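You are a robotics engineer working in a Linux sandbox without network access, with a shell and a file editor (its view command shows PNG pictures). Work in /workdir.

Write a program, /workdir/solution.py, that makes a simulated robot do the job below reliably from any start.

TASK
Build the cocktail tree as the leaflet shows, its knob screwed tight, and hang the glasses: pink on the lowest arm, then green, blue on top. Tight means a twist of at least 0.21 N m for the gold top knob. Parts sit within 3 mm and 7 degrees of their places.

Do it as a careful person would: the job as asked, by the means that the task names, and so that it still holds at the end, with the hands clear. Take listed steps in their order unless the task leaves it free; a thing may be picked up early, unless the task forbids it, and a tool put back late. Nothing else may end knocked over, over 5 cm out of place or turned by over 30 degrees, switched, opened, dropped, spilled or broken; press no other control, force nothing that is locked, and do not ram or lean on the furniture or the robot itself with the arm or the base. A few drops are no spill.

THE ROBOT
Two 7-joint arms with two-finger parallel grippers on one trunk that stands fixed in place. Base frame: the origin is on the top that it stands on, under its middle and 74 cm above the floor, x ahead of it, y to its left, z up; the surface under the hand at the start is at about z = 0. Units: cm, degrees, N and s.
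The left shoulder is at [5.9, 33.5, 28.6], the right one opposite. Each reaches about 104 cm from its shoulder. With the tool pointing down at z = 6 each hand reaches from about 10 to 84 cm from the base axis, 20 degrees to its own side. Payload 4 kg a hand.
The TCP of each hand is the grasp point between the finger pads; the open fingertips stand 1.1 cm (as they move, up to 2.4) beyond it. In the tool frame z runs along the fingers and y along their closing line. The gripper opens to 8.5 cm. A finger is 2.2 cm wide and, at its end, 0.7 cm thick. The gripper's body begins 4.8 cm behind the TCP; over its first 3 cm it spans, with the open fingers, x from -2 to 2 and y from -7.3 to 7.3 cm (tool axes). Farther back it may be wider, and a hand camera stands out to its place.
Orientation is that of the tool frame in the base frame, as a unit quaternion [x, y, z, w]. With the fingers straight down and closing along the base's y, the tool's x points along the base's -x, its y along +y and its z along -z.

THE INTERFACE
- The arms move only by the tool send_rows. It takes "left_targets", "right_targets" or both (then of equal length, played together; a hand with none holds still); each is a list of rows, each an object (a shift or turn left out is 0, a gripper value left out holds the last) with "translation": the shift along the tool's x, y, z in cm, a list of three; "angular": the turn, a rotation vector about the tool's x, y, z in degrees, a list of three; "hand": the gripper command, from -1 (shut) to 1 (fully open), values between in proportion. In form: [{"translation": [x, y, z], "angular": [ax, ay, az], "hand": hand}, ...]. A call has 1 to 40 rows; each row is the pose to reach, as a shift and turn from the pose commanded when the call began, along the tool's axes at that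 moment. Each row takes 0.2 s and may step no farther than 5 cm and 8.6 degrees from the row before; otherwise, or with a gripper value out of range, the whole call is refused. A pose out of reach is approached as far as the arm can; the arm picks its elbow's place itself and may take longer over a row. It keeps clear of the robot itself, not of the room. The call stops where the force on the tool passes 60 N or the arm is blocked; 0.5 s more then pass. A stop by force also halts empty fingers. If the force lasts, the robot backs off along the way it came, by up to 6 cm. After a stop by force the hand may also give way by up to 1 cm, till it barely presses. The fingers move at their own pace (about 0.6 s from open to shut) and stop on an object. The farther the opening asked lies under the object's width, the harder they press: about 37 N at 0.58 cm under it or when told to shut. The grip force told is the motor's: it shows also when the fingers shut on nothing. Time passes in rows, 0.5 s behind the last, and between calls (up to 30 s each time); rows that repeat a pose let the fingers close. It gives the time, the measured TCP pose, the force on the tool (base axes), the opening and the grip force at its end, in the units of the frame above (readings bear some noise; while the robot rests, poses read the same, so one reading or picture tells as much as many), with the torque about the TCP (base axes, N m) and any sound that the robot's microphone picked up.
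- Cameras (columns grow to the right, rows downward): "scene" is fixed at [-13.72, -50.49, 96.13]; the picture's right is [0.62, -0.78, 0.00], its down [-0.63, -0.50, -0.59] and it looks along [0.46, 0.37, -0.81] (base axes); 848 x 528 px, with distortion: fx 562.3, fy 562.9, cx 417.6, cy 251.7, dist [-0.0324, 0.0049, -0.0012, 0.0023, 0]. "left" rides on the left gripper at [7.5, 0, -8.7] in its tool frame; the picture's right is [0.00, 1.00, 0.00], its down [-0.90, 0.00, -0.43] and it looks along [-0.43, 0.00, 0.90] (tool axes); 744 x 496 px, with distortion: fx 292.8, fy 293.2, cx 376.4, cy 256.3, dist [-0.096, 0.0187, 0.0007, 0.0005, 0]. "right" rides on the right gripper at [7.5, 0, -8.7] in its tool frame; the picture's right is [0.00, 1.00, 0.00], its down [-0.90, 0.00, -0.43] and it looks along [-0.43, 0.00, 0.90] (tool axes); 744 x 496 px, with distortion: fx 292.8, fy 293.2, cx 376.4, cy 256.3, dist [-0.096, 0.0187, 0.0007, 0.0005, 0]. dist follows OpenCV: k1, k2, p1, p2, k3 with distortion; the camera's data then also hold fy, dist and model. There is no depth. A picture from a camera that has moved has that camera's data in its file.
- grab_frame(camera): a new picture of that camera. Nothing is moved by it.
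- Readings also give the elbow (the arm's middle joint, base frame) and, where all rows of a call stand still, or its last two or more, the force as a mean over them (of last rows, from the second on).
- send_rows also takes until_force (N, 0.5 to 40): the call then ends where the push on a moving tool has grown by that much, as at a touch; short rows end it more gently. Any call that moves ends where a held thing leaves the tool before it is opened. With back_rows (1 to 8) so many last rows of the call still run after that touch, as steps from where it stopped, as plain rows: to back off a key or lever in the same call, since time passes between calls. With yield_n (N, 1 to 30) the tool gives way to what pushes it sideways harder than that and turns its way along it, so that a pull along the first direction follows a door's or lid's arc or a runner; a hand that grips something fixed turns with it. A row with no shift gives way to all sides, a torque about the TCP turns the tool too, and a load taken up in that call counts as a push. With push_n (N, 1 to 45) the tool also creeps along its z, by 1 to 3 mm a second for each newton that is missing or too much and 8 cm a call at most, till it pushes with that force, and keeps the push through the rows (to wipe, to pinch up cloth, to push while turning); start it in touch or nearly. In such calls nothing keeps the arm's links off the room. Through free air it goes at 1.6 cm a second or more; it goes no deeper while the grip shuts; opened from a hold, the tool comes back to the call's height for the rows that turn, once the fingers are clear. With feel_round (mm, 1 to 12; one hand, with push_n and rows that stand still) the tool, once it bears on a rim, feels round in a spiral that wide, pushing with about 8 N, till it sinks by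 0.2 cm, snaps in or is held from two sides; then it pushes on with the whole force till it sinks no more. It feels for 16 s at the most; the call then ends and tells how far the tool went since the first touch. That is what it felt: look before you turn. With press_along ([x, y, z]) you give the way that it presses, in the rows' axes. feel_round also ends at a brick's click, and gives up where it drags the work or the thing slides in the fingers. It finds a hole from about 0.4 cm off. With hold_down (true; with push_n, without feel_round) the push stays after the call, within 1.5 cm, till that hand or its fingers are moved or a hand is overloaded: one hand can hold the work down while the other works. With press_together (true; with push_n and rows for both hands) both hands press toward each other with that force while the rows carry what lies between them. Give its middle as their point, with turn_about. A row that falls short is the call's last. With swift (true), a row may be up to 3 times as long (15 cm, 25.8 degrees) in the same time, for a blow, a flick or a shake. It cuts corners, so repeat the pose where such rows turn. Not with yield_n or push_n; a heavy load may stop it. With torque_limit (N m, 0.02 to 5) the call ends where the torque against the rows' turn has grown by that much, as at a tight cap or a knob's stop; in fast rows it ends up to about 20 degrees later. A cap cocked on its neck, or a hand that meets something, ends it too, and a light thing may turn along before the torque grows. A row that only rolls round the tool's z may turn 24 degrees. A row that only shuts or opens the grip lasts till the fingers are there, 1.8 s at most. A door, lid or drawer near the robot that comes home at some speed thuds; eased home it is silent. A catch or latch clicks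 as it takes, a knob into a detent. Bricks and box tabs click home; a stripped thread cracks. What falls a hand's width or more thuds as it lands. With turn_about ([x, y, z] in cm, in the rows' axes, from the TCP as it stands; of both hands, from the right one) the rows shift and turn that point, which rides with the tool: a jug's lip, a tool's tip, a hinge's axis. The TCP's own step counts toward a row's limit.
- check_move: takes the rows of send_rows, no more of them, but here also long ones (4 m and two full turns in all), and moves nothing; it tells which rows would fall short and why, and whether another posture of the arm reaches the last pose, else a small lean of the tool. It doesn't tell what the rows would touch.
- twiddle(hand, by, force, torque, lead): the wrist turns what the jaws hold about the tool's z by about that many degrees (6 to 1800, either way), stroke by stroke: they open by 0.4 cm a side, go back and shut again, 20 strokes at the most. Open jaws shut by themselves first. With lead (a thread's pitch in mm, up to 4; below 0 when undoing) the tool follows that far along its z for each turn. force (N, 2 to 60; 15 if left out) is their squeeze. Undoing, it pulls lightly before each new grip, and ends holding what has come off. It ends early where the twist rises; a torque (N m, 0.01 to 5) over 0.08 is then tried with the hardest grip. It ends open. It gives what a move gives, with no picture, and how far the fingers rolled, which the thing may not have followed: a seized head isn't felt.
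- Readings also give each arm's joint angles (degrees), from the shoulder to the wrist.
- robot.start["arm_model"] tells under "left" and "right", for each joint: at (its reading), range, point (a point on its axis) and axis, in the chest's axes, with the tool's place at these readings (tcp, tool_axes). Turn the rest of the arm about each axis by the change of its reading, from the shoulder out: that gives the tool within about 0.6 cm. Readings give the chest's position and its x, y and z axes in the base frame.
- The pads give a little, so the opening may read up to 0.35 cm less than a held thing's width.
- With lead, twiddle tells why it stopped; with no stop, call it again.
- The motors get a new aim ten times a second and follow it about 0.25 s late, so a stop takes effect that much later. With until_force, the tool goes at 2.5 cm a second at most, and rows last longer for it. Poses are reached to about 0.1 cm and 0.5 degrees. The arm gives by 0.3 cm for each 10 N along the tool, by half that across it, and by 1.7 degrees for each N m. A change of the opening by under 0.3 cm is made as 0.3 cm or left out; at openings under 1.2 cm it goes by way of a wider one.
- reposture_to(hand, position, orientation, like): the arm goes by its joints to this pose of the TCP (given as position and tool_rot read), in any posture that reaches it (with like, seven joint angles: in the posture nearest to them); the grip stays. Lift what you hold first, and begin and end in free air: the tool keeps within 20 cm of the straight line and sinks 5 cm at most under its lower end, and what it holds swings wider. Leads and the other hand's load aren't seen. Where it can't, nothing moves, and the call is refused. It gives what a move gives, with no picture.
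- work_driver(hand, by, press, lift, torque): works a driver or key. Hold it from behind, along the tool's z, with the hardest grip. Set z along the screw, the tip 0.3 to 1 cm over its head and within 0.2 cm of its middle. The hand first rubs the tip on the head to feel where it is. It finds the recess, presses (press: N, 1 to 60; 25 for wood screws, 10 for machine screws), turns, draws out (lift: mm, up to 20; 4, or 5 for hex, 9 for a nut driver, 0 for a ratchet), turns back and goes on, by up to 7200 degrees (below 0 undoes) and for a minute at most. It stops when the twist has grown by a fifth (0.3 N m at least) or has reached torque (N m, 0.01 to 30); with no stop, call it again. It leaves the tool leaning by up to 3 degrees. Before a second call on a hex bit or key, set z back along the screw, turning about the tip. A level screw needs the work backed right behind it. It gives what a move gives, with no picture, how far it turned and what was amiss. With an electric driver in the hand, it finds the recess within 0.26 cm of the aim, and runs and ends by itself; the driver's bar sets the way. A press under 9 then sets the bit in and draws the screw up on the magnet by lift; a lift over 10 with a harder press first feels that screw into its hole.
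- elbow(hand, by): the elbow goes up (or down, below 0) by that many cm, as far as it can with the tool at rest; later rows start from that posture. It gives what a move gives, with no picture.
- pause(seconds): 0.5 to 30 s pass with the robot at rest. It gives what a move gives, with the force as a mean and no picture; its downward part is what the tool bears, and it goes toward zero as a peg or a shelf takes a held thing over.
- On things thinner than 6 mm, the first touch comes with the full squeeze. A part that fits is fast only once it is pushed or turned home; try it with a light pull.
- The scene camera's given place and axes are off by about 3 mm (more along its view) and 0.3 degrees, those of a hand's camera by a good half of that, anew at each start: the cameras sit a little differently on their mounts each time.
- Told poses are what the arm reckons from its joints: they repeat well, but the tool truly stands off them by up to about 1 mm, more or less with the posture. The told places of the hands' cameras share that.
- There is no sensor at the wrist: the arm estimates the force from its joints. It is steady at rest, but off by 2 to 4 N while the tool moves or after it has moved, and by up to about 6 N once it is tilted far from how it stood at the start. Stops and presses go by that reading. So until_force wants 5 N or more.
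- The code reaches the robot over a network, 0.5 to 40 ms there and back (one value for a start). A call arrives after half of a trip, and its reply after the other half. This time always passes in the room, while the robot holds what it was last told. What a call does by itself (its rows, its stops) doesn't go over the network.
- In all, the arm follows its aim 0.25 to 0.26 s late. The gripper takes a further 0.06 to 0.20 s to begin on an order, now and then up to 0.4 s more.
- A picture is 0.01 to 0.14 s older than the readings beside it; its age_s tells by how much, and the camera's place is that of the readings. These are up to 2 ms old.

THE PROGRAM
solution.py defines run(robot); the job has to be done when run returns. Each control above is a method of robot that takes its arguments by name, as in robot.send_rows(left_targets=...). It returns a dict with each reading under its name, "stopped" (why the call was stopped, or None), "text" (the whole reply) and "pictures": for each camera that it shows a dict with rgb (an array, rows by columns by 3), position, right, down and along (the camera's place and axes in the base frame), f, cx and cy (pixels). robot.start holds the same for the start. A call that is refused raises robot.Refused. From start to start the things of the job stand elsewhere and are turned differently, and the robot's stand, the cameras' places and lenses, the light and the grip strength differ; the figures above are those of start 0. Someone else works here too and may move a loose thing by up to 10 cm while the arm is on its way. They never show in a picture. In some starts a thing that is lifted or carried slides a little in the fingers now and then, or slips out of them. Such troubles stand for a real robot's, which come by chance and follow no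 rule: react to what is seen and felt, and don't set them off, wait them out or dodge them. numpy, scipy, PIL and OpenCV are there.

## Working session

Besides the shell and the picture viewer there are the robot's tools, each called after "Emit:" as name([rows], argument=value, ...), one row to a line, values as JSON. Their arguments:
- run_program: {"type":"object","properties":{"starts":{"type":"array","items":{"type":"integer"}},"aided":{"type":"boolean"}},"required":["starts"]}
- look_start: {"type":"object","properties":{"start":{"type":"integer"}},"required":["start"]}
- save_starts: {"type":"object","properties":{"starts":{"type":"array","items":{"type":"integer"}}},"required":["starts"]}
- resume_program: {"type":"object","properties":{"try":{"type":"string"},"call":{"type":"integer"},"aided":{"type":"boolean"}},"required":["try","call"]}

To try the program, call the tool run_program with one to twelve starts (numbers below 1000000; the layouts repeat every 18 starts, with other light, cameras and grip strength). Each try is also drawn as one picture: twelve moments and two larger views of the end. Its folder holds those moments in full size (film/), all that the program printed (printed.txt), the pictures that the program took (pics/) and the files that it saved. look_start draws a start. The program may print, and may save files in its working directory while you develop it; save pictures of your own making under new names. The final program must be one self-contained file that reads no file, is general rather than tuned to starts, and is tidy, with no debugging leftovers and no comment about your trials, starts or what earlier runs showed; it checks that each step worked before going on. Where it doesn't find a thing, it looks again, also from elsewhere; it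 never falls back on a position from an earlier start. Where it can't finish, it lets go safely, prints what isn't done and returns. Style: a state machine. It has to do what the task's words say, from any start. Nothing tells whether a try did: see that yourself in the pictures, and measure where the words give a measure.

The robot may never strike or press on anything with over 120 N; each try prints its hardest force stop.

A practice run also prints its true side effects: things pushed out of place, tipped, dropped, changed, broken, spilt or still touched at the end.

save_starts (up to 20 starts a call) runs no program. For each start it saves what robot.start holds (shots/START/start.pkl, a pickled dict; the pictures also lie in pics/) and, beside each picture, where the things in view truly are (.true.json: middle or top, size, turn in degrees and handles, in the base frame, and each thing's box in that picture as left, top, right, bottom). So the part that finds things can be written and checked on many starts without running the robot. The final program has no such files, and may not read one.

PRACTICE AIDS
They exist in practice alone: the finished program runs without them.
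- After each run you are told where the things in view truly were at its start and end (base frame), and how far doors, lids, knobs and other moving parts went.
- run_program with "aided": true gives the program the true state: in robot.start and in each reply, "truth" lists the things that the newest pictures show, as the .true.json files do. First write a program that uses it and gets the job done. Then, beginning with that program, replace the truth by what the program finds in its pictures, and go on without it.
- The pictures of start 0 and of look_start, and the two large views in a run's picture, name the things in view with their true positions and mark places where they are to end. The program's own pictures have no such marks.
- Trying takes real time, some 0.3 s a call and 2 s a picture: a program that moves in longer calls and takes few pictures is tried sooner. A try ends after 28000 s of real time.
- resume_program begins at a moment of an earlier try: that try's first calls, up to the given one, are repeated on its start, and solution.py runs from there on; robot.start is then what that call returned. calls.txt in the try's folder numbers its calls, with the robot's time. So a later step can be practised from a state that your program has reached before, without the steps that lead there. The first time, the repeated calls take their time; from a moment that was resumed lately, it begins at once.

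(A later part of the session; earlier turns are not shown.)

```bash
cd /workdir && cat src/20_plan.py src/30_motion.py
```

```text
# ---------------------------------------------------------------- what is in the way

@dataclass(eq=False)
class Thing:
    """A part of the kit, or the tree's base."""
    kind: str
    pose: np.ndarray
    anchor: "Thing" = None      # what carries it on the tree: the base, or an arm
    set_aside: bool = False     # whether the robot has put it where it is on the table

    def lies(self):
        return 30 < lean_of(self.pose) < 150

    def reversed(self):
        """Its pose if it rested the other way round: end for end, or upside down."""
        middle = make_pose(self.middle())
        return middle @ make_pose(turn=180 * (UP if self.lies() else self.pose[:3, 0])) @ np.linalg.inv(middle) @ self.pose

    def middle(self):
        return carry(self.pose, [(0, 0, BASE_TOP / 2 if self.kind == "base" else SHAPES[self.kind].height / 2)])[0]

    def cover(self):
        """Tinted balls that cover it in a picture."""
        if self.kind != "base":
            return tinted(place_balls(self.pose, SHAPES[self.kind].balls), MESHES[self.kind].tints[0])
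        disc = [(*radius * corner, 1.2, 1.7) for radius in (2, 4, 6) for corner in polygon(3 * radius)]
        post = [(0, 0, z, 0.9) for z in np.arange(BASE_TOP, STUD_TOP, 1.1)]
        return np.vstack([tinted(place_balls(self.pose, disc), BLACK), tinted(place_balls(self.pose, post), GOLD)])

    def gap(self, thing):
        """Roughly the free distance to another thing; well below 0 if both claim the same place."""
        balls = self.cover()
        return (ball_gaps(balls[:, :3], thing.cover()[:, :4]) - balls[:, 3]).min()

    def solids(self, margin):
        """Upright rounded slabs that cover it: (x0, y0, x1, y1, radius, bottom, top, margin)."""
        def slab(first, second, radius, bottom, top):
            (x0, y0, z0), (x1, y1, z1) = carry(self.pose, [first, second])
            return x0, y0, x1, y1, radius, min(z0, z1) + bottom, max(z0, z1) + top, margin

        def disc(x, radius, bottom, top):
            return slab((x, 0, 0), (x, 0, 0), radius, bottom, top)

        if self.kind == "base":
            return [disc(0, BASE_RADIUS, 0, BASE_TOP), disc(0, POST_RADIUS, 0, STUD_TOP)]
        shape = SHAPES[self.kind]
        if self.kind == "arm":
            return [slab((-6, 0, 0), (6, 0, 0), BAR_HALF_WIDTH, 0, ARM_HEIGHT), disc(0, HUB_RADIUS, 0, ARM_HEIGHT),
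                    disc(-RING_DISTANCE, RING_RADIUS, 0, ARM_HEIGHT), disc(RING_DISTANCE, RING_RADIUS, 0, ARM_HEIGHT)]
        if self.lies():
            return [slab((0, 0, 0.5), (0, 0, shape.height - 0.5), shape.radius, -shape.radius, shape.radius)]
        return [slab((0, 0, 0), (0, 0, shape.height), shape.radius, 0, 0)]


@dataclass
class Room:
    """The walls behind and to the left of the table, and the leaflets' poses (middle of the front edge)."""
    back: float
    side: float
    leaflets: list
    clutter: list = field(default_factory=list)     # solids over what is no part of the kit

    def leaflet_faces(self):
        """For each leaflet the planes (outward normal, offset) of the wedge that it fills."""
        slope = unit([-1, 0, LEAFLET_SLOPE])
        faces = np.array([(*slope, 0), (0, 1, 0, LEAFLET_WIDTH / 2), (0, -1, 0, LEAFLET_WIDTH / 2),
                          (0, 0, 1, LEAFLET_HEIGHT), (1, 0, 0, LEAFLET_DEPTH), (-1, 0, 0, 0)])
        normals = [faces[:, :3] @ pose[:3, :3].T for pose in self.leaflets]
        return [(n, faces[:, 3] + n @ pose[:3, 3]) for n, pose in zip(normals, self.leaflets)]


MAST_SOLIDS = [(0, 0, 0, 0, 5.05, 0, 6.3, 0.4), (0, 0, 0, 0, 3.3, 6.3, 9.2, 0.4), (-9, 0, 5.7, 0, 1.7, 9.1, 11, 0.4),
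               *((-10, y, 6.5, y, 1.0, 9.1, 11, 0.4) for y in (-1.7, 1.7))]
MAST_BALLS = ([(-0.2 - 0.254 * (z - 10), 0, z, 2.3) for z in range(12, 90, 3)]
              + [(-12, y, 83, 7.5) for y in (-4, 4)])


class Obstacles:
    """All that a moving arm must keep clear of. Slack is the distance less the margin due to a thing."""
    TABLE_MARGIN, WALL_MARGIN, ROBOT_MARGIN, FAR = 0.1, 1.2, 1.5, 7.0

    def __init__(self, room, supports, solids, balls):
        """The table and the supports are what a load may rest on."""
        self.room = room
        self.solids = np.array(supports + solids, np.float32)
        self.balls = np.array(balls, np.float32)
        self.faces = room.leaflet_faces()
        self.bearing = [0] + [3 + len(self.faces) + k for k in range(len(supports))]
        self.leeway = np.zeros(4 + len(self.faces) + len(self.solids))

    def allow(self, balls):
        """Cuts the margins of the walls and leaflets down to what a part that rests against them leaves."""
        walls = slice(1, 3 + len(self.faces))
        self.leeway[walls] = np.maximum(0.3 - self.slack(balls[None])[0, walls], 0)

    def slack(self, balls):
        """For stacked sets of balls, the slack to each obstacle; FAR where it is plainly ample."""
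        balls = balls.astype(np.float32)
        centres, radii = np.ascontiguousarray(balls[..., :3]), balls[..., 3]
        x, y, z = (np.ascontiguousarray(balls[..., k]) for k in range(3))
        low, high = centres.min((0, 1)) - radii.max() - self.FAR, centres.max((0, 1)) + radii.max() + self.FAR
        columns = [z - self.TABLE_MARGIN, self.room.back - x - self.WALL_MARGIN, self.room.side - y - self.WALL_MARGIN]
        for normals, offsets in self.faces:
            planes = [x * nx + y * ny + z * nz - offset for (nx, ny, nz), offset in zip(normals.tolist(), offsets.tolist())]
            columns.append(np.maximum.reduce(planes) - self.WALL_MARGIN)
        for x0, y0, x1, y1, radius, bottom, top, margin in self.solids:
            if (top < low[2] or min(x0, x1) - radius > high[0] or max(x0, x1) + radius < low[0]
                    or min(y0, y1) - radius > high[1] or max(y0, y1) + radius < low[1]):
                columns.append(None)
                continue
            dx, dy = x - x0, y - y0
            if x0 != x1 or y0 != y1:
                share = np.clip((dx * (x1 - x0) + dy * (y1 - y0)) / ((x1 - x0) ** 2 + (y1 - y0) ** 2), 0, 1)
                dx, dy = dx - share * (x1 - x0), dy - share * (y1 - y0)
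            beside, above = np.sqrt(dx * dx + dy * dy) - radius, np.maximum(bottom - z, z - top)
            outside = np.sqrt(np.maximum(beside, 0) ** 2 + np.maximum(above, 0) ** 2)
            columns.append(outside + np.minimum(np.maximum(beside, above), 0) - margin)
        reach = self.balls[:, 3:]
        near = self.balls[((self.balls[:, :3] + reach > low) & (self.balls[:, :3] - reach < high)).all(1)]
        columns.append(ball_gaps(centres, near) - self.ROBOT_MARGIN if len(near) else None)
        return np.stack([np.full(len(balls), self.FAR) if column is None else (column - radii).min(-1)
                         for column in columns], -1) + self.leeway


def ball_gaps(points, balls):
    """The distance from each point to the nearest ball's surface; both may be stacked."""
    centres = balls[..., :3]
    squares = ((points ** 2).sum(-1)[..., None] - 2 * points @ np.swapaxes(centres, -1, -2)
               + (centres ** 2).sum(-1)[..., None, :])
    return (np.sqrt(np.maximum(squares, 0)) - balls[..., None, :, 3]).min(-1)


def crowding(slack):
    """A cost that grows as things get near, and is infinite where a margin is broken."""
    return np.where(slack.min(-1) > 0, np.exp(-np.clip(slack, 0, 30) / 1.2).sum(-1), np.inf)


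# ---------------------------------------------------------------- planning

@dataclass
class Approach:
    """A way to a tool pose: by the joints to its first waypoint, then in straight lines."""
    hand: str
    index: int          # of the goal among those offered
    waypoints: list     # tool poses; the last is the goal
    joints: np.ndarray  # at the first waypoint
    cost: float


class Planner:
    """Plans the moves of one arm among obstacles, with an optional load (balls in the tool frame)."""
    TRANSIT_SLACK, LINK_ALLOWANCE, JOINT_ROOM = 2.2, 1.2, 6.0

    def __init__(self, hand, kinematics, obstacles, shunned, openings, load=None):
        self.hand, self.kinematics, self.obstacles, self.shunned, self.load = hand, kinematics, obstacles, shunned, load
        self.balls = np.unique(np.vstack([hand_balls(opening) for opening in openings]), axis=0)

    def hand_slack(self, tools, may_rest=False):
        slack = self.obstacles.slack(place_balls(tools, self.balls))
        if self.load is None:
            return slack
        load_slack = self.obstacles.slack(place_balls(tools, self.load))
        if may_rest:
            load_slack[:, self.obstacles.bearing] = np.inf
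        return np.minimum(slack, load_slack)

    def link_slack(self, joints):
        """The slack of the links to the obstacles, and of the hand to its own upper arm."""
        links, tools = self.kinematics.link_balls(joints)
        coarse = self.balls[self.balls[:, 3] > 0.7]
        hand = place_balls(tools, coarse if self.load is None else np.vstack([coarse, self.load]))
        own = (ball_gaps(hand[..., :3], links[:, :5]) - hand[..., 3]).min(-1, keepdims=True)
        return np.hstack([self.obstacles.slack(links[:, 2:]) - self.LINK_ALLOWANCE, own - 1.0]), tools

    def slack(self, joints):
        links, tools = self.link_slack(joints)
        return np.minimum(links.min(1), self.hand_slack(tools).min(1))

    def approaches(self, goals, offsets, costs, now):
        """The feasible approaches to the goals, best first.

        offsets[i] lists the waypoints of goal i as shifts from it, beginning nearest to the goal.
        """
        goals, offsets = np.array(goals), np.array(offsets, float)
        corners = np.concatenate([np.zeros((len(goals), 1, 3)), offsets], 1)
        steps = [corners[:, 0]]
        for first, second in zip(np.swapaxes(corners, 0, 1), np.swapaxes(corners, 0, 1)[1:]):
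            count = int(np.ceil(np.linalg.norm(second - first, axis=1).max() / 1.6))
            steps += [first + (second - first) * k / count for k in range(1, count + 1)]
        steps = np.stack(steps, 1)

        alive, least = np.arange(len(goals)), np.inf
        for step in range(steps.shape[1]):
            slack = self.hand_slack(shifted(goals[alive], steps[alive, step]), may_rest=True)
            least = np.minimum(least, slack)
            free = (least.min(1) > 0) & points_down(goals[alive])
            alive, least, slack = alive[free], least[free], slack[free]
            if not len(alive):
                return []
        hand_cost = np.asarray(costs, float)[alive] + crowding(least) + 1.5 * np.clip(3 - slack.min(1), 0, 3)
        hand_cost += 3 * sum(alike(goals[alive], pose) for pose in self.shunned)

        which, swivel, joints = self.kinematics.postures(goals[alive])
        index, cost = alive[which], hand_cost[which] + np.abs(swivel) / 45
        worst = np.zeros(len(index))
        for step in sorted({*range(0, steps.shape[1], 3), steps.shape[1] - 1}):
            if not len(index):
                return []
            joints, reached = self.kinematics.follow(joints, shifted(goals[index], steps[index, step]))
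            room = np.minimum(self.kinematics.room(joints), joints[:, 3] - 16)
            strain = crowding(self.link_slack(joints)[0]) + np.clip(20 - room, 0, 20) / 10
            worst = np.maximum(worst, np.where(reached & (room > self.JOINT_ROOM), strain, np.inf))
            index, cost, joints, worst = (a[np.isfinite(worst)] for a in (index, cost, joints, worst))
        cost = cost + worst + np.abs(joints - now).max(1, initial=0) / 150
        return [Approach(self.hand, index[k], [shifted(goals[index[k]], s) for s in corners[index[k], ::-1]],
                         joints[k], cost[k]) for k in np.argsort(cost)[:40]]

    def transit(self, start, goal, random):
        """Joint waypoints from start to goal through free air, or None."""
        ends = np.array([start, goal])
        spare = np.minimum(self.slack(ends) - 0.15, self.TRANSIT_SLACK)

        def free(first, second):
            joints = np.linspace(first, second, int(np.abs(second - first).max() / 2.5) + 2)
            away = np.abs(joints[:, None] - ends).max(2)
            needed = np.minimum((spare + away / 15).min(1), self.TRANSIT_SLACK)
            return all((self.slack(joints[k::4]) >= needed[k::4]).all() for k in range(min(4, len(joints))))

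        path = [ends[0], ends[1]] if free(*ends) else self._search(ends, free, random)
        if path is None:
            return None
        short = [path[0]]
        while len(path) > 1:
            far = next((k for k in range(len(path) - 1, 1, -1) if free(path[0], path[k])), 1)
            path = path[far:]
            short += self._split(short[-1], path[0])
        return short[1:]

    def _search(self, ends, free, random):
        """Grows a tree of free moves from each end until the two meet."""
        trees = [[[ends[0]]], [[ends[1]]]]
        for attempt in range(260):
            sample = ends[0] + random.uniform(0, 1, 7) * (ends[1] - ends[0])
            sample += (0.4 + attempt / 130) * random.normal((0, -12, 0, -15, 0, 0, 0), (18, 14, 15, 18, 18, 20, 20))
            sample = np.clip(sample, self.kinematics.low + 8, self.kinematics.high - 8)
            joined = []
            for tree in trees:
                nearest = min(tree, key=lambda path: np.abs(path[-1] - sample) @ (3, 3, 2, 2, 1, 1, 0.4))
                for share in (1, 0.35):
                    point = nearest[-1] + share * (sample - nearest[-1])
                    if free(nearest[-1], point):
                        tree.append(nearest + [point])
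                        joined += [tree[-1]] if share == 1 else []
                        break
            if len(joined) == 2:
                return joined[0] + joined[1][-2::-1]
        return None

    def _split(self, first, second):
        """Cuts a joint move into pieces over which the tool neither strays nor sinks much."""
        track = self.kinematics.forward(np.linspace(first, second, 15))[0][:, :3, 3]
        stray = np.linalg.norm(track - np.linspace(track[0], track[-1], 15), axis=1).max()
        if stray < 14 and track[:, 2].min() > track[[0, -1], 2].min() - 3:
            return [second]
        middle = (first + second) / 2
        return self._split(first, middle) + self._split(middle, second)


# ---------------------------------------------------------------- moving

class Trouble(Exception):
    """A step did not work out."""


class Body:
    """The robot's two arms: readings, the pose last commanded, and the basic moves."""
    TOUCH = 8.0     # N

    def __init__(self, robot):
        self.robot, self.reading = robot, robot.start
        self.kinematics = {hand: Kinematics(robot.start, hand) for hand in HANDS}
        self.commanded = {hand: self.tool(hand) for hand in HANDS}

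    def tool(self, hand):
        turn = Rotation.from_quat(self.reading[hand + "_tool_rot"]).as_matrix()
        return make_pose(self.reading[hand + "_position"], turn)

    def joints(self, hand):
        return np.array(self.reading[hand + "_joint angles"], float)

    def opening(self, hand):
        return float(np.clip(self.reading[hand + "_finger_gap"], 0, FULL_OPENING))

    def balls(self, hand):
        """Balls that cover an arm and its hand as they stand."""
        links = self.kinematics[hand].link_balls(self.joints(hand))[0][0]
        return np.vstack([links, place_balls(self.tool(hand), hand_balls(self.opening(hand)))])

    def columns(self):
        """The arms' fixed columns and shoulders, as solids."""
        solids = []
        for x, y, z in (k.shoulder for k in self.kinematics.values()):
            solids += [(x, y, x, y, 4.65, 0, z, 0.4), (x - 4, y - 1, x - 4, y + 1, 2.6, 0, 13, 0.4),
                       (x, y, x, y, 5.4, z - 9, z, 0.4), (x, y, x, y, 6.3, z - 5.5, z + 6, 0.4)]
        return solids

    def call(self, control, hand, target, arguments):
        """Runs a control that should leave the hand at target; returns why it stopped early, if it did."""
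        try:
            self.reading = getattr(self.robot, control)(**arguments)
        except self.robot.Refused as refusal:
            raise Trouble(f"{control} was refused: {refusal}") from refusal
        stopped = self.reading["stopped"]
        there = target is not None and np.linalg.norm(target[:3, 3] - self.tool(hand)[:3, 3]) < 0.5
        self.commanded[hand] = target if there and not stopped else self.tool(hand)
        return stopped

    def reaches(self, hand, poses):
        """Whether the arm can take the tool through these poses from where it is."""
        steps = np.linalg.inv(self.commanded[hand]) @ poses
        rows = [{"translation": step[:3, 3].tolist(), "angular": turn_of(step).tolist()} for step in steps]
        return "would fall short" not in self.robot.check_move(**{hand + "_targets": rows})["text"]

    def line(self, hand, target, pace=2.5, **options):
        """Moves the tool in a straight line, pace cm a row; returns why it stopped early, if it did."""
        start = self.commanded[hand]
        step = np.linalg.inv(start) @ target
        shift, turn = step[:3, 3], turn_of(step)
        count = int(np.ceil(max(min(np.linalg.norm(shift) / pace, 40), np.linalg.norm(turn) / 6, 1)))
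        rows = [{"translation": (shift * k / count).tolist(), "angular": (turn * k / count).tolist()}
                for k in range(1, count + 1)]
        stopped = self.call("send_rows", hand, target, {hand + "_targets": rows, **options})
        if stopped and "on the row's line" in stopped:
            way = unit(target[:3, 3] - start[:3, 3])
            self.commanded[hand] = shifted(start, way * (way @ (self.tool(hand)[:3, 3] - start[:3, 3])))
        if not stopped and np.linalg.norm(target[:3, 3] - self.tool(hand)[:3, 3]) > 1.0:
            return "the move fell short"
        return stopped

    def move(self, hand, target, **options):
        """A straight move that nothing should stop."""
        stopped = self.line(hand, target, **options)
        if stopped:
            raise Trouble(f"the {hand} hand was stopped: {stopped}")

    def settle(self, hand, target):
        """Takes out what the last move has left between the tool and its target."""
        for _ in range(2):
            miss = np.linalg.inv(self.tool(hand)) @ target
            if np.linalg.norm(miss[:3, 3]) < 0.06 and np.linalg.norm(turn_of(miss)) < 0.4:
                return
            self.move(hand, self.commanded[hand] @ miss)

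    def slide(self, hand, height):
        """Goes up or down to a height as far as a light force takes it, giving way sideways; tells where it got."""
        (x, y, z), opening = self.commanded[hand][:3, 3], self.opening(hand)
        for _ in range(12):
            before = z
            target = make_pose((x, y, np.clip(height, z - 4.2, z + 4.2)), self.commanded[hand][:3, :3])
            self.line(hand, target, pace=0.3, until_force=self.TOUCH)
            x, y, z = self.tool(hand)[:3, 3]
            if min(abs(height - z), abs(before - z)) < 0.2 or abs(self.opening(hand) - opening) > 0.6:
                break
        return z

    def feel(self, hand):
        """Presses down lightly and feels round for a hole."""
        down = -UP @ self.commanded[hand][:3, :3]
        self.call("send_rows", hand, None, {hand + "_targets": [{}] * 2, "push_n": self.TOUCH, "feel_round": 9,
                                            "press_along": down.tolist()})

    def fingers(self, hand, opening):
        row = {"hand": float(np.clip(2 * opening / FULL_OPENING - 1, -1, 1))}
        return self.call("send_rows", hand, self.commanded[hand], {hand + "_targets": [row] * 3})

    def reposture(self, hand, joints, halvings=3):
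        """Goes by the joints to a posture, in halves if the robot finds no way there in one."""
        target = self.kinematics[hand].forward(joints)[0][0]
        try:
            stopped = self.call("reposture_to", hand, target, {
                "hand": hand, "position": target[:3, 3].tolist(), "like": joints.tolist(),
                "orientation": Rotation.from_matrix(target[:3, :3]).as_quat().tolist()})
        except Trouble:
            if not halvings:
                raise
            self.reposture(hand, (self.joints(hand) + joints) / 2, halvings - 1)
            return self.reposture(hand, joints, halvings - 1)
        if stopped:
            raise Trouble(f"the {hand} arm was stopped on its way: {stopped}")

    def twiddle(self, hand, degrees):
        """Turns the knob, clockwise if degrees is above 0; tells how far, and whether it came tight."""
        stopped = self.call("twiddle", hand, None, {"hand": hand, "by": degrees, "torque": TIGHT_TORQUE,
                                                    "lead": float(np.copysign(THREAD_PITCH, degrees))})
        return abs(self.reading.get("fingers rolled", 0)), "torque" in (stopped or "")
```

```bash
cd /workdir && cat src/60_job.py
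```

```text
# ---------------------------------------------------------------- the job

class Job:
    """The state machine. Each state is a method that returns the next state, or None at the end."""
    PATIENCE, SETBACK_COST = 160, 8     # in states without progress
    MOST_LOOKS = 12
    SURVEY_STATIONS = ((46, 0), (25, 0), (34, 16))      # x, and how far outward from where the hand starts

    def __init__(self, robot):
        self.body = Body(robot)
        self.eyes, self.bench = Eyes(self.body), Bench(self.body)
        self.scout = Scout(self.bench)
        self.random = np.random.default_rng(0)
        self.hand = HANDS[0]    # the hand at work
        self.waypoints = []     # its tool poses from free air down to the work
        self.step = None        # the place on the tree that is being filled
        self.pick = None
        self.hold = None        # the held part's pose in the tool frame
        self.views = []         # pictures taken since anything last moved
        self.looks = self.rolled = 0
        self.measured = self.tight = False

    def run(self):
        state, most_fitted, spent = self.survey, 0, 0
        while state:
            try:
                state = state()
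            except Trouble as trouble:
                print(f"Setback: {trouble}.")
                state = self.recover if self.bench.room else self.give_up
                spent += self.SETBACK_COST
            spent += 1
            if len(self.bench.fitted) > most_fitted:
                most_fitted, spent = len(self.bench.fitted), 0
            if state and spent > self.PATIENCE:
                state = self.give_up

    # -------- getting about

    def travel(self, hand, joints):
        """Takes an arm through free air to a posture; False if there is no way."""
        bench = self.bench
        load = bench.held if hand == self.hand else None
        planner = bench.planner(hand, bench.obstacles(hand, other_parked=False), load, self.hold)
        path = planner.transit(self.body.joints(hand), joints, self.random)
        for waypoint in path or []:
            self.body.reposture(hand, waypoint)
        return path is not None

    def park(self, hand):
        goal = self.bench.parked_joints(hand)
        tools = self.body.kinematics[hand].forward([goal, self.body.joints(hand)])[0]
        if apart(*tools)[0] > 3 and not self.travel(hand, goal):
            raise Trouble(f"the {hand} arm has no way to get clear")

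    def go(self, ways, opening=None):
        """Brings a hand to the start of the best approach that it can get to and follow."""
        self.back_out()
        for _ in range(min(8, len(ways))):
            way, *ways = ways
            self.park(other(way.hand))
            self.hand, goal = way.hand, way.waypoints[-1]
            if opening and abs(self.body.opening(way.hand) - opening) > 0.3:
                self.body.fingers(way.hand, opening)
            if not self.travel(way.hand, way.joints):
                continue
            if self.body.reaches(way.hand, way.waypoints[1:]):
                self.waypoints = way.waypoints
                return way
            self.bench.shunned[way.hand].append(goal)
            ways = sorted(ways, key=lambda rest: rest.hand == way.hand and alike(rest.waypoints[-1], goal))
        raise Trouble("no arm has a way to get there")

    def back_out(self):
        """Takes the hand, turned as it is, back up the way that it came."""
        if self.waypoints:
            start = self.body.commanded[self.hand]
            path = np.array([pose[:3, 3] for pose in self.waypoints[::-1]])
            here = [*(np.interp(start[2, 3], path[:, 2], path[:, k]) for k in (0, 1)), start[2, 3]]
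            for point in path[path[:, 2] > start[2, 3] + 0.3]:
                self.body.move(self.hand, shifted(start, point - here))
            self.waypoints = []

    def retreat(self):
        """Backs out of work that went wrong, and prefers another way from now on."""
        self.bench.shunned[self.hand] += self.waypoints[-1:]
        try:
            self.back_out()
        finally:
            self.waypoints = []

    def aim(self, goal):
        """Moves the waypoints along with their goal."""
        self.waypoints = [shifted(goal, pose[:3, 3] - self.waypoints[-1][:3, 3]) for pose in self.waypoints]

    def look_at(self, part):
        """Views of a place on the tree, from above and from a slant."""
        views = []
        for tilts in ((0, -15, 15), (-35, 35)):
            with suppress(Trouble):
                self.go(self.bench.ways_to_look(part.middle(), 30, tilts, (1,)), FULL_OPENING)
                views.append(self.eyes.look(self.hand))
        return views or [self.eyes.look(self.hand)]

    def confirm(self, parts, view):
        """Checks that parts are in their places; one that seems not to be is looked at from elsewhere, too."""
        for part in [part for part in parts if self.scout.seated(part, [view]) is False]:
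            if self.scout.seated(part, self.look_at(part)) is False:
                self.bench.fitted.remove(part)
                raise Trouble(f"the {name_of(part.kind)} does not sit in its place")

    # -------- holding a part

    def gripping(self):
        return abs(self.body.opening(self.hand) - SHAPES[self.bench.held].width) < 0.6

    def check_grip(self):
        if not self.gripping():
            raise Trouble(f"the {name_of(self.bench.held)} is not between the fingers")

    def check_hold(self, view):
        """Follows a tree arm that shifts in the fingers; tells by how many cm and degrees it has.

        A round part hangs plumb from the grip: it can only slide down, which is felt when it is lowered.
        """
        self.check_grip()
        if self.bench.held != "arm":
            return 0, 0
        before, seen = self.hold, self.scout.held_arm(self.body.tool(self.hand), self.hold, view)
        if seen is None:
            raise Trouble("the arm does not sit in the fingers as it should")
        self.hold = seen
        return apart(before, seen)

    def held(self):
        return Thing(self.bench.held, self.body.tool(self.hand) @ self.hold)

    def let_go(self):
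        self.body.fingers(self.hand, SHAPES[self.bench.held].opening)
        self.bench.held = None

    def put_down(self):
        """Puts the held part on a free spot of the table."""
        bench, body = self.bench, self.body
        self.back_out()
        self.go(bench.ways_to_set_down(self.hand, bench.held, self.hold))
        body.move(self.hand, self.waypoints[2])
        body.slide(self.hand, self.waypoints[-1][2, 3] - 0.1)
        self.check_grip()
        bench.loose.append(Thing(bench.held, self.waypoints[-1] @ self.hold, set_aside=True))
        self.let_go()
        self.back_out()

    # -------- states that look

    def survey(self):
        """Looks over the table from above, and finds the room and the things."""
        body, starts = self.body, {hand: self.body.tool(hand) for hand in HANDS}
        for hand in HANDS:
            self.eyes.calibrate(hand, body.robot.start["pictures"][hand])
        for station, (x, outward) in enumerate(self.SURVEY_STATIONS):
            for hand, side in zip(HANDS, (1, -1)):
                body.line(hand, make_pose((x, starts[hand][1, 3] + side * outward, 46), starts[hand][:3, :3]))
            self.views += [self.eyes.look(camera) for camera in (HANDS if station else ("scene", *HANDS))]
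            self.bench.room = find_room(self.views) if station else None
            if self.bench.room:
                self.scout.search(self.views, fallen=False)
                self.eyes.scene_shift = self.scout.misalignment(self.views[0])
                self.views[0].centre = self.views[0].centre + self.eyes.scene_shift
                self.scout.find_clutter(self.views)
                return self.search
        raise Trouble("the leaflets and the walls are not to be seen")

    def search(self):
        """Looks from one place after another until every thing is found."""
        bench, scout = self.bench, self.scout
        scout.search(self.views, fallen=bool(bench.steps))
        missing = [kind for kind in ("base", *KIT) if bench.missing(kind)]
        if missing and self.looks < self.MOST_LOOKS:
            self.looks += 1
            if self.looks == 1 and not self.measured and self.step and self.step.kind in missing:
                return self.search_tree
            ways = bench.ways_to_look(scout.next_lookout(), 36, (0, -20, 20), (1,))
            if ways:
                self.go(ways, FULL_OPENING)
                self.views = self.views[-8:] + [self.eyes.look(self.hand)]
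            return self.search
        self.looks, scout.looked_at = 0, []
        if "base" in missing:
            raise Trouble("the tree's base is not to be found")
        return self.choose if self.measured else self.measure_tree

    def search_tree(self):
        """After a setback: looks whether the missing part has dropped into its place."""
        step, views = self.step, self.look_at(self.step)
        if step not in self.bench.fitted and self.scout.seated(step, views):
            print(f"The {name_of(step.kind)} has dropped into its place.")
            self.bench.fitted.append(step)
        self.views += views
        self.retreat()
        return self.search

    def search_anew(self, *views):
        """Something has moved: earlier pictures no longer count."""
        self.views = [*views, self.eyes.look("scene")]
        self.retreat()
        return self.search

    def measure_tree(self):
        """Looks straight down on the post, for its place and the turn of its six sides."""
        bench, body = self.bench, self.body
        top = bench.base.pose[:3, 3] + POST_SHOULDER * UP
        self.go(bench.ways_to_look(top, 8 if len(bench.fitted) < 6 else 13, (0,), (3, 6, 12)), FULL_OPENING)
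        wide = self.eyes.look(self.hand)
        if not self.scout.base_is_there(wide):
            return self.search_anew(wide)
        body.move(self.hand, self.waypoints[-1])
        self.measured = self.scout.measure_tree(wide, self.eyes.look(self.hand))
        if not self.measured:
            raise Trouble("the tree does not look as it should")
        if not bench.fitted:
            bench.choose_layout()
        return self.choose

    def choose(self):
        """Takes up the leaflet's next step."""
        bench = self.bench
        self.back_out()
        if not self.tight and any(part.kind == "knob" for part in bench.fitted):
            return self.screw
        self.step = next((step for step in bench.steps if step not in bench.fitted), None)
        if self.step is None:
            return self.inspect
        if not self.scout.check(self.eyes.look("scene")):
            return self.search_anew()
        return self.approach

    # -------- states that handle a part

    def approach(self):
        """Brings the open fingers over a part, looking on the way down whether it is still there."""
        picks = self.bench.picks(self.step)
        if not picks:
            raise Trouble(f"no {name_of(self.step.kind)} is in sight and within reach")
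        picks = [pick for pick in picks if pick.thing.kind == picks[0].thing.kind]
        way = self.go([pick.approach for pick in picks], SHAPES[picks[0].thing.kind].opening)
        self.pick = next(pick for pick in picks if pick.approach is way)
        thing, views = self.pick.thing, []
        if thing.kind == "spacer" and way.waypoints[-1][:3, 2] @ thing.pose[:3, 2] > 0:
            thing.pose = thing.reversed()       # it is alike at both ends
        self.hold = np.linalg.inv(way.waypoints[-1]) @ thing.pose
        for stop in (0, 2):
            for pose in self.waypoints[1:stop + 1]:
                self.body.move(self.hand, pose)
            views.append(self.eyes.look(self.hand))
            if not (self.scout.relocate(thing, views, 1.2) and self.scout.check(views[-1])):
                print("A part is no longer where it was.")
                return self.search_anew(views[-1])
            self.aim(thing.pose @ np.linalg.inv(self.hold))
        return self.grip

    def grip(self):
        bench, body, thing = self.bench, self.body, self.pick.thing
        body.move(self.hand, self.waypoints[-1], until_force=body.TOUCH)
        body.settle(self.hand, self.waypoints[-1])
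        view = self.eyes.look(self.hand)
        if not self.scout.relocate(thing, [view], 0.6):
            print(f"The {name_of(thing.kind)} is no longer under the hand.")
            return self.search_anew(view)
        body.fingers(self.hand, 0)
        bench.loose.remove(thing)
        bench.held = thing.kind
        self.check_grip()
        return self.carry if self.pick.to_tree else self.set_down

    def carry(self):
        self.back_out()
        self.check_grip()
        ways = self.bench.ways_to_place(self.hand, self.hold, self.step)
        if not ways:
            return self.set_down
        self.go(ways)
        return self.align

    def align(self):
        """Brings the part to just over the post or the ring, by what the camera shows of both."""
        body, step = self.body, self.step
        spin = np.linalg.inv(step.pose) @ self.waypoints[-1] @ self.hold
        for stop in (0, 2):
            if stop:
                body.move(self.hand, self.waypoints[stop])
            view = self.eyes.look(self.hand)
            shift, turn = self.check_hold(view)
            if not self.scout.follow(step.anchor, view, self.held()):
                raise Trouble("the tree is not where it was")
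            if shift > 1.5 or turn > 10:
                return self.carry
            self.aim(step.pose @ spin @ np.linalg.inv(self.hold))
        body.settle(self.hand, self.waypoints[2])
        return self.insert

    def insert(self):
        """Lowers the part to its seat; where it bears on a rim, it feels round for the way in."""
        body, hand, kind = self.body, self.hand, self.step.kind
        hover, seat = body.commanded[hand], self.waypoints[-1][2, 3]
        highest = seat + SHAPES[kind].play
        if kind == "knob":
            # Until it is turned it enters by a few mm only, so the stud's top is felt first, beside the bore.
            body.move(hand, hover @ make_pose((0, 0.8, 0)))
            highest = min(highest, body.slide(hand, seat) - 0.25)
            body.move(hand, hover)
        for attempt in range(3):
            if attempt:
                body.feel(hand)
            height = body.slide(hand, seat - 0.1)
            self.check_grip()
            if height < highest:
                return self.release
        if body.slide(hand, hover[2, 3]) < hover[2, 3] - 0.6:
            print(f"The {name_of(kind)} sticks fast.")
            return self.release
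        raise Trouble(f"the {name_of(kind)} does not go down to its seat")

    def release(self):
        bench, step = self.bench, self.step
        self.let_go()
        bench.fitted.append(step)
        self.back_out()
        if step.kind != "knob":
            self.confirm([step], self.eyes.look(self.hand))
        return self.choose

    def screw(self):
        """Turns the knob, which stands on the stud, until it has run down the thread and is tight."""
        bench, body, shape = self.bench, self.body, SHAPES["knob"]
        knob = next(part for part in bench.fitted if part.kind == "knob")
        hold = np.linalg.inv(grip_on(shape, 0, shape.grips[0]))
        ways = [way for hand in HANDS for way in bench.ways_to_place(hand, hold, knob)]
        self.go(sorted(ways, key=lambda way: way.cost), shape.opening)
        full_roll = 3600 * THREAD_LENGTH / THREAD_PITCH
        goal = shifted(self.waypoints[-1], UP * THREAD_LENGTH * max(1 - self.rolled / full_roll, 0))
        body.move(self.hand, goal, until_force=body.TOUCH)
        body.settle(self.hand, goal)
        resisted_before = False
        for _ in range(8):
            rolled, resisted = body.twiddle(self.hand, 900)
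            if body.opening(self.hand) < shape.width - 1:
                bench.fitted.remove(knob)
                self.rolled = 0
                raise Trouble("the knob is not on the stud")
            self.rolled += rolled
            if resisted and self.rolled < 0.6 * full_roll:
                print("The knob binds early; it is turned back a little.")
                self.rolled -= body.twiddle(self.hand, -min(max(self.rolled, 6), 240))[0]
            elif resisted and resisted_before and rolled < 60:
                self.tight = True
                return self.choose
            resisted_before = resisted
        raise Trouble("the knob does not come tight")

    def set_down(self):
        """Puts the held part down, to take it anew or to have it out of the way."""
        self.put_down()
        if self.measured:
            return self.choose
        self.bench.loose.pop()      # after a setback it may not stand as planned
        return self.search_anew(self.eyes.look(self.hand))

    # -------- states that end the job, or mend it

    def recover(self):
        """Gets the hand back into free air, and then finds out how things stand."""
        self.measured = False
        if self.bench.held and not self.gripping():
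            self.scout.last_held = self.held().middle()
            self.let_go()
        self.retreat()
        return self.set_down if self.bench.held else self.search_anew(self.eyes.look(self.hand))

    def inspect(self):
        """A last look at the whole tree; what is not in its place is done again."""
        bench = self.bench
        self.go(bench.ways_to_look(bench.base.pose[:3, 3] + 14 * UP, 34, (0, -20, 20), (1,)), FULL_OPENING)
        self.confirm([part for part in bench.fitted if part.kind in COLOURS], self.eyes.look(self.hand))
        for hand in HANDS:
            self.park(hand)
        print("The tree is built, its knob is tight and the glasses hang.")

    def give_up(self):
        """Puts down what is held, takes the hands clear and tells what is left to do."""
        bench = self.bench
        with suppress(Trouble):
            if bench.held:
                self.put_down()
        with suppress(Trouble):
            if bench.held:
                self.body.slide(self.hand, self.body.tool(self.hand)[2, 3] - self.held().pose[2, 3])
                self.let_go()
                self.body.move(self.hand, shifted(self.body.commanded[self.hand], 10 * UP))
            self.back_out()
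        for hand in HANDS if bench.room else ():
            with suppress(Trouble):
                self.park(hand)
        counts = {kind: count - sum(part.kind == kind for part in bench.fitted) for kind, count in KIT.items()}
        left = [f"{count} x {name_of(kind)} to fit" for kind, count in counts.items() if count]
        print("Not done:", ", ".join(left + ["the knob to tighten"] * (not self.tight)) or "the last check")


def run(robot):
    Job(robot).run()
```

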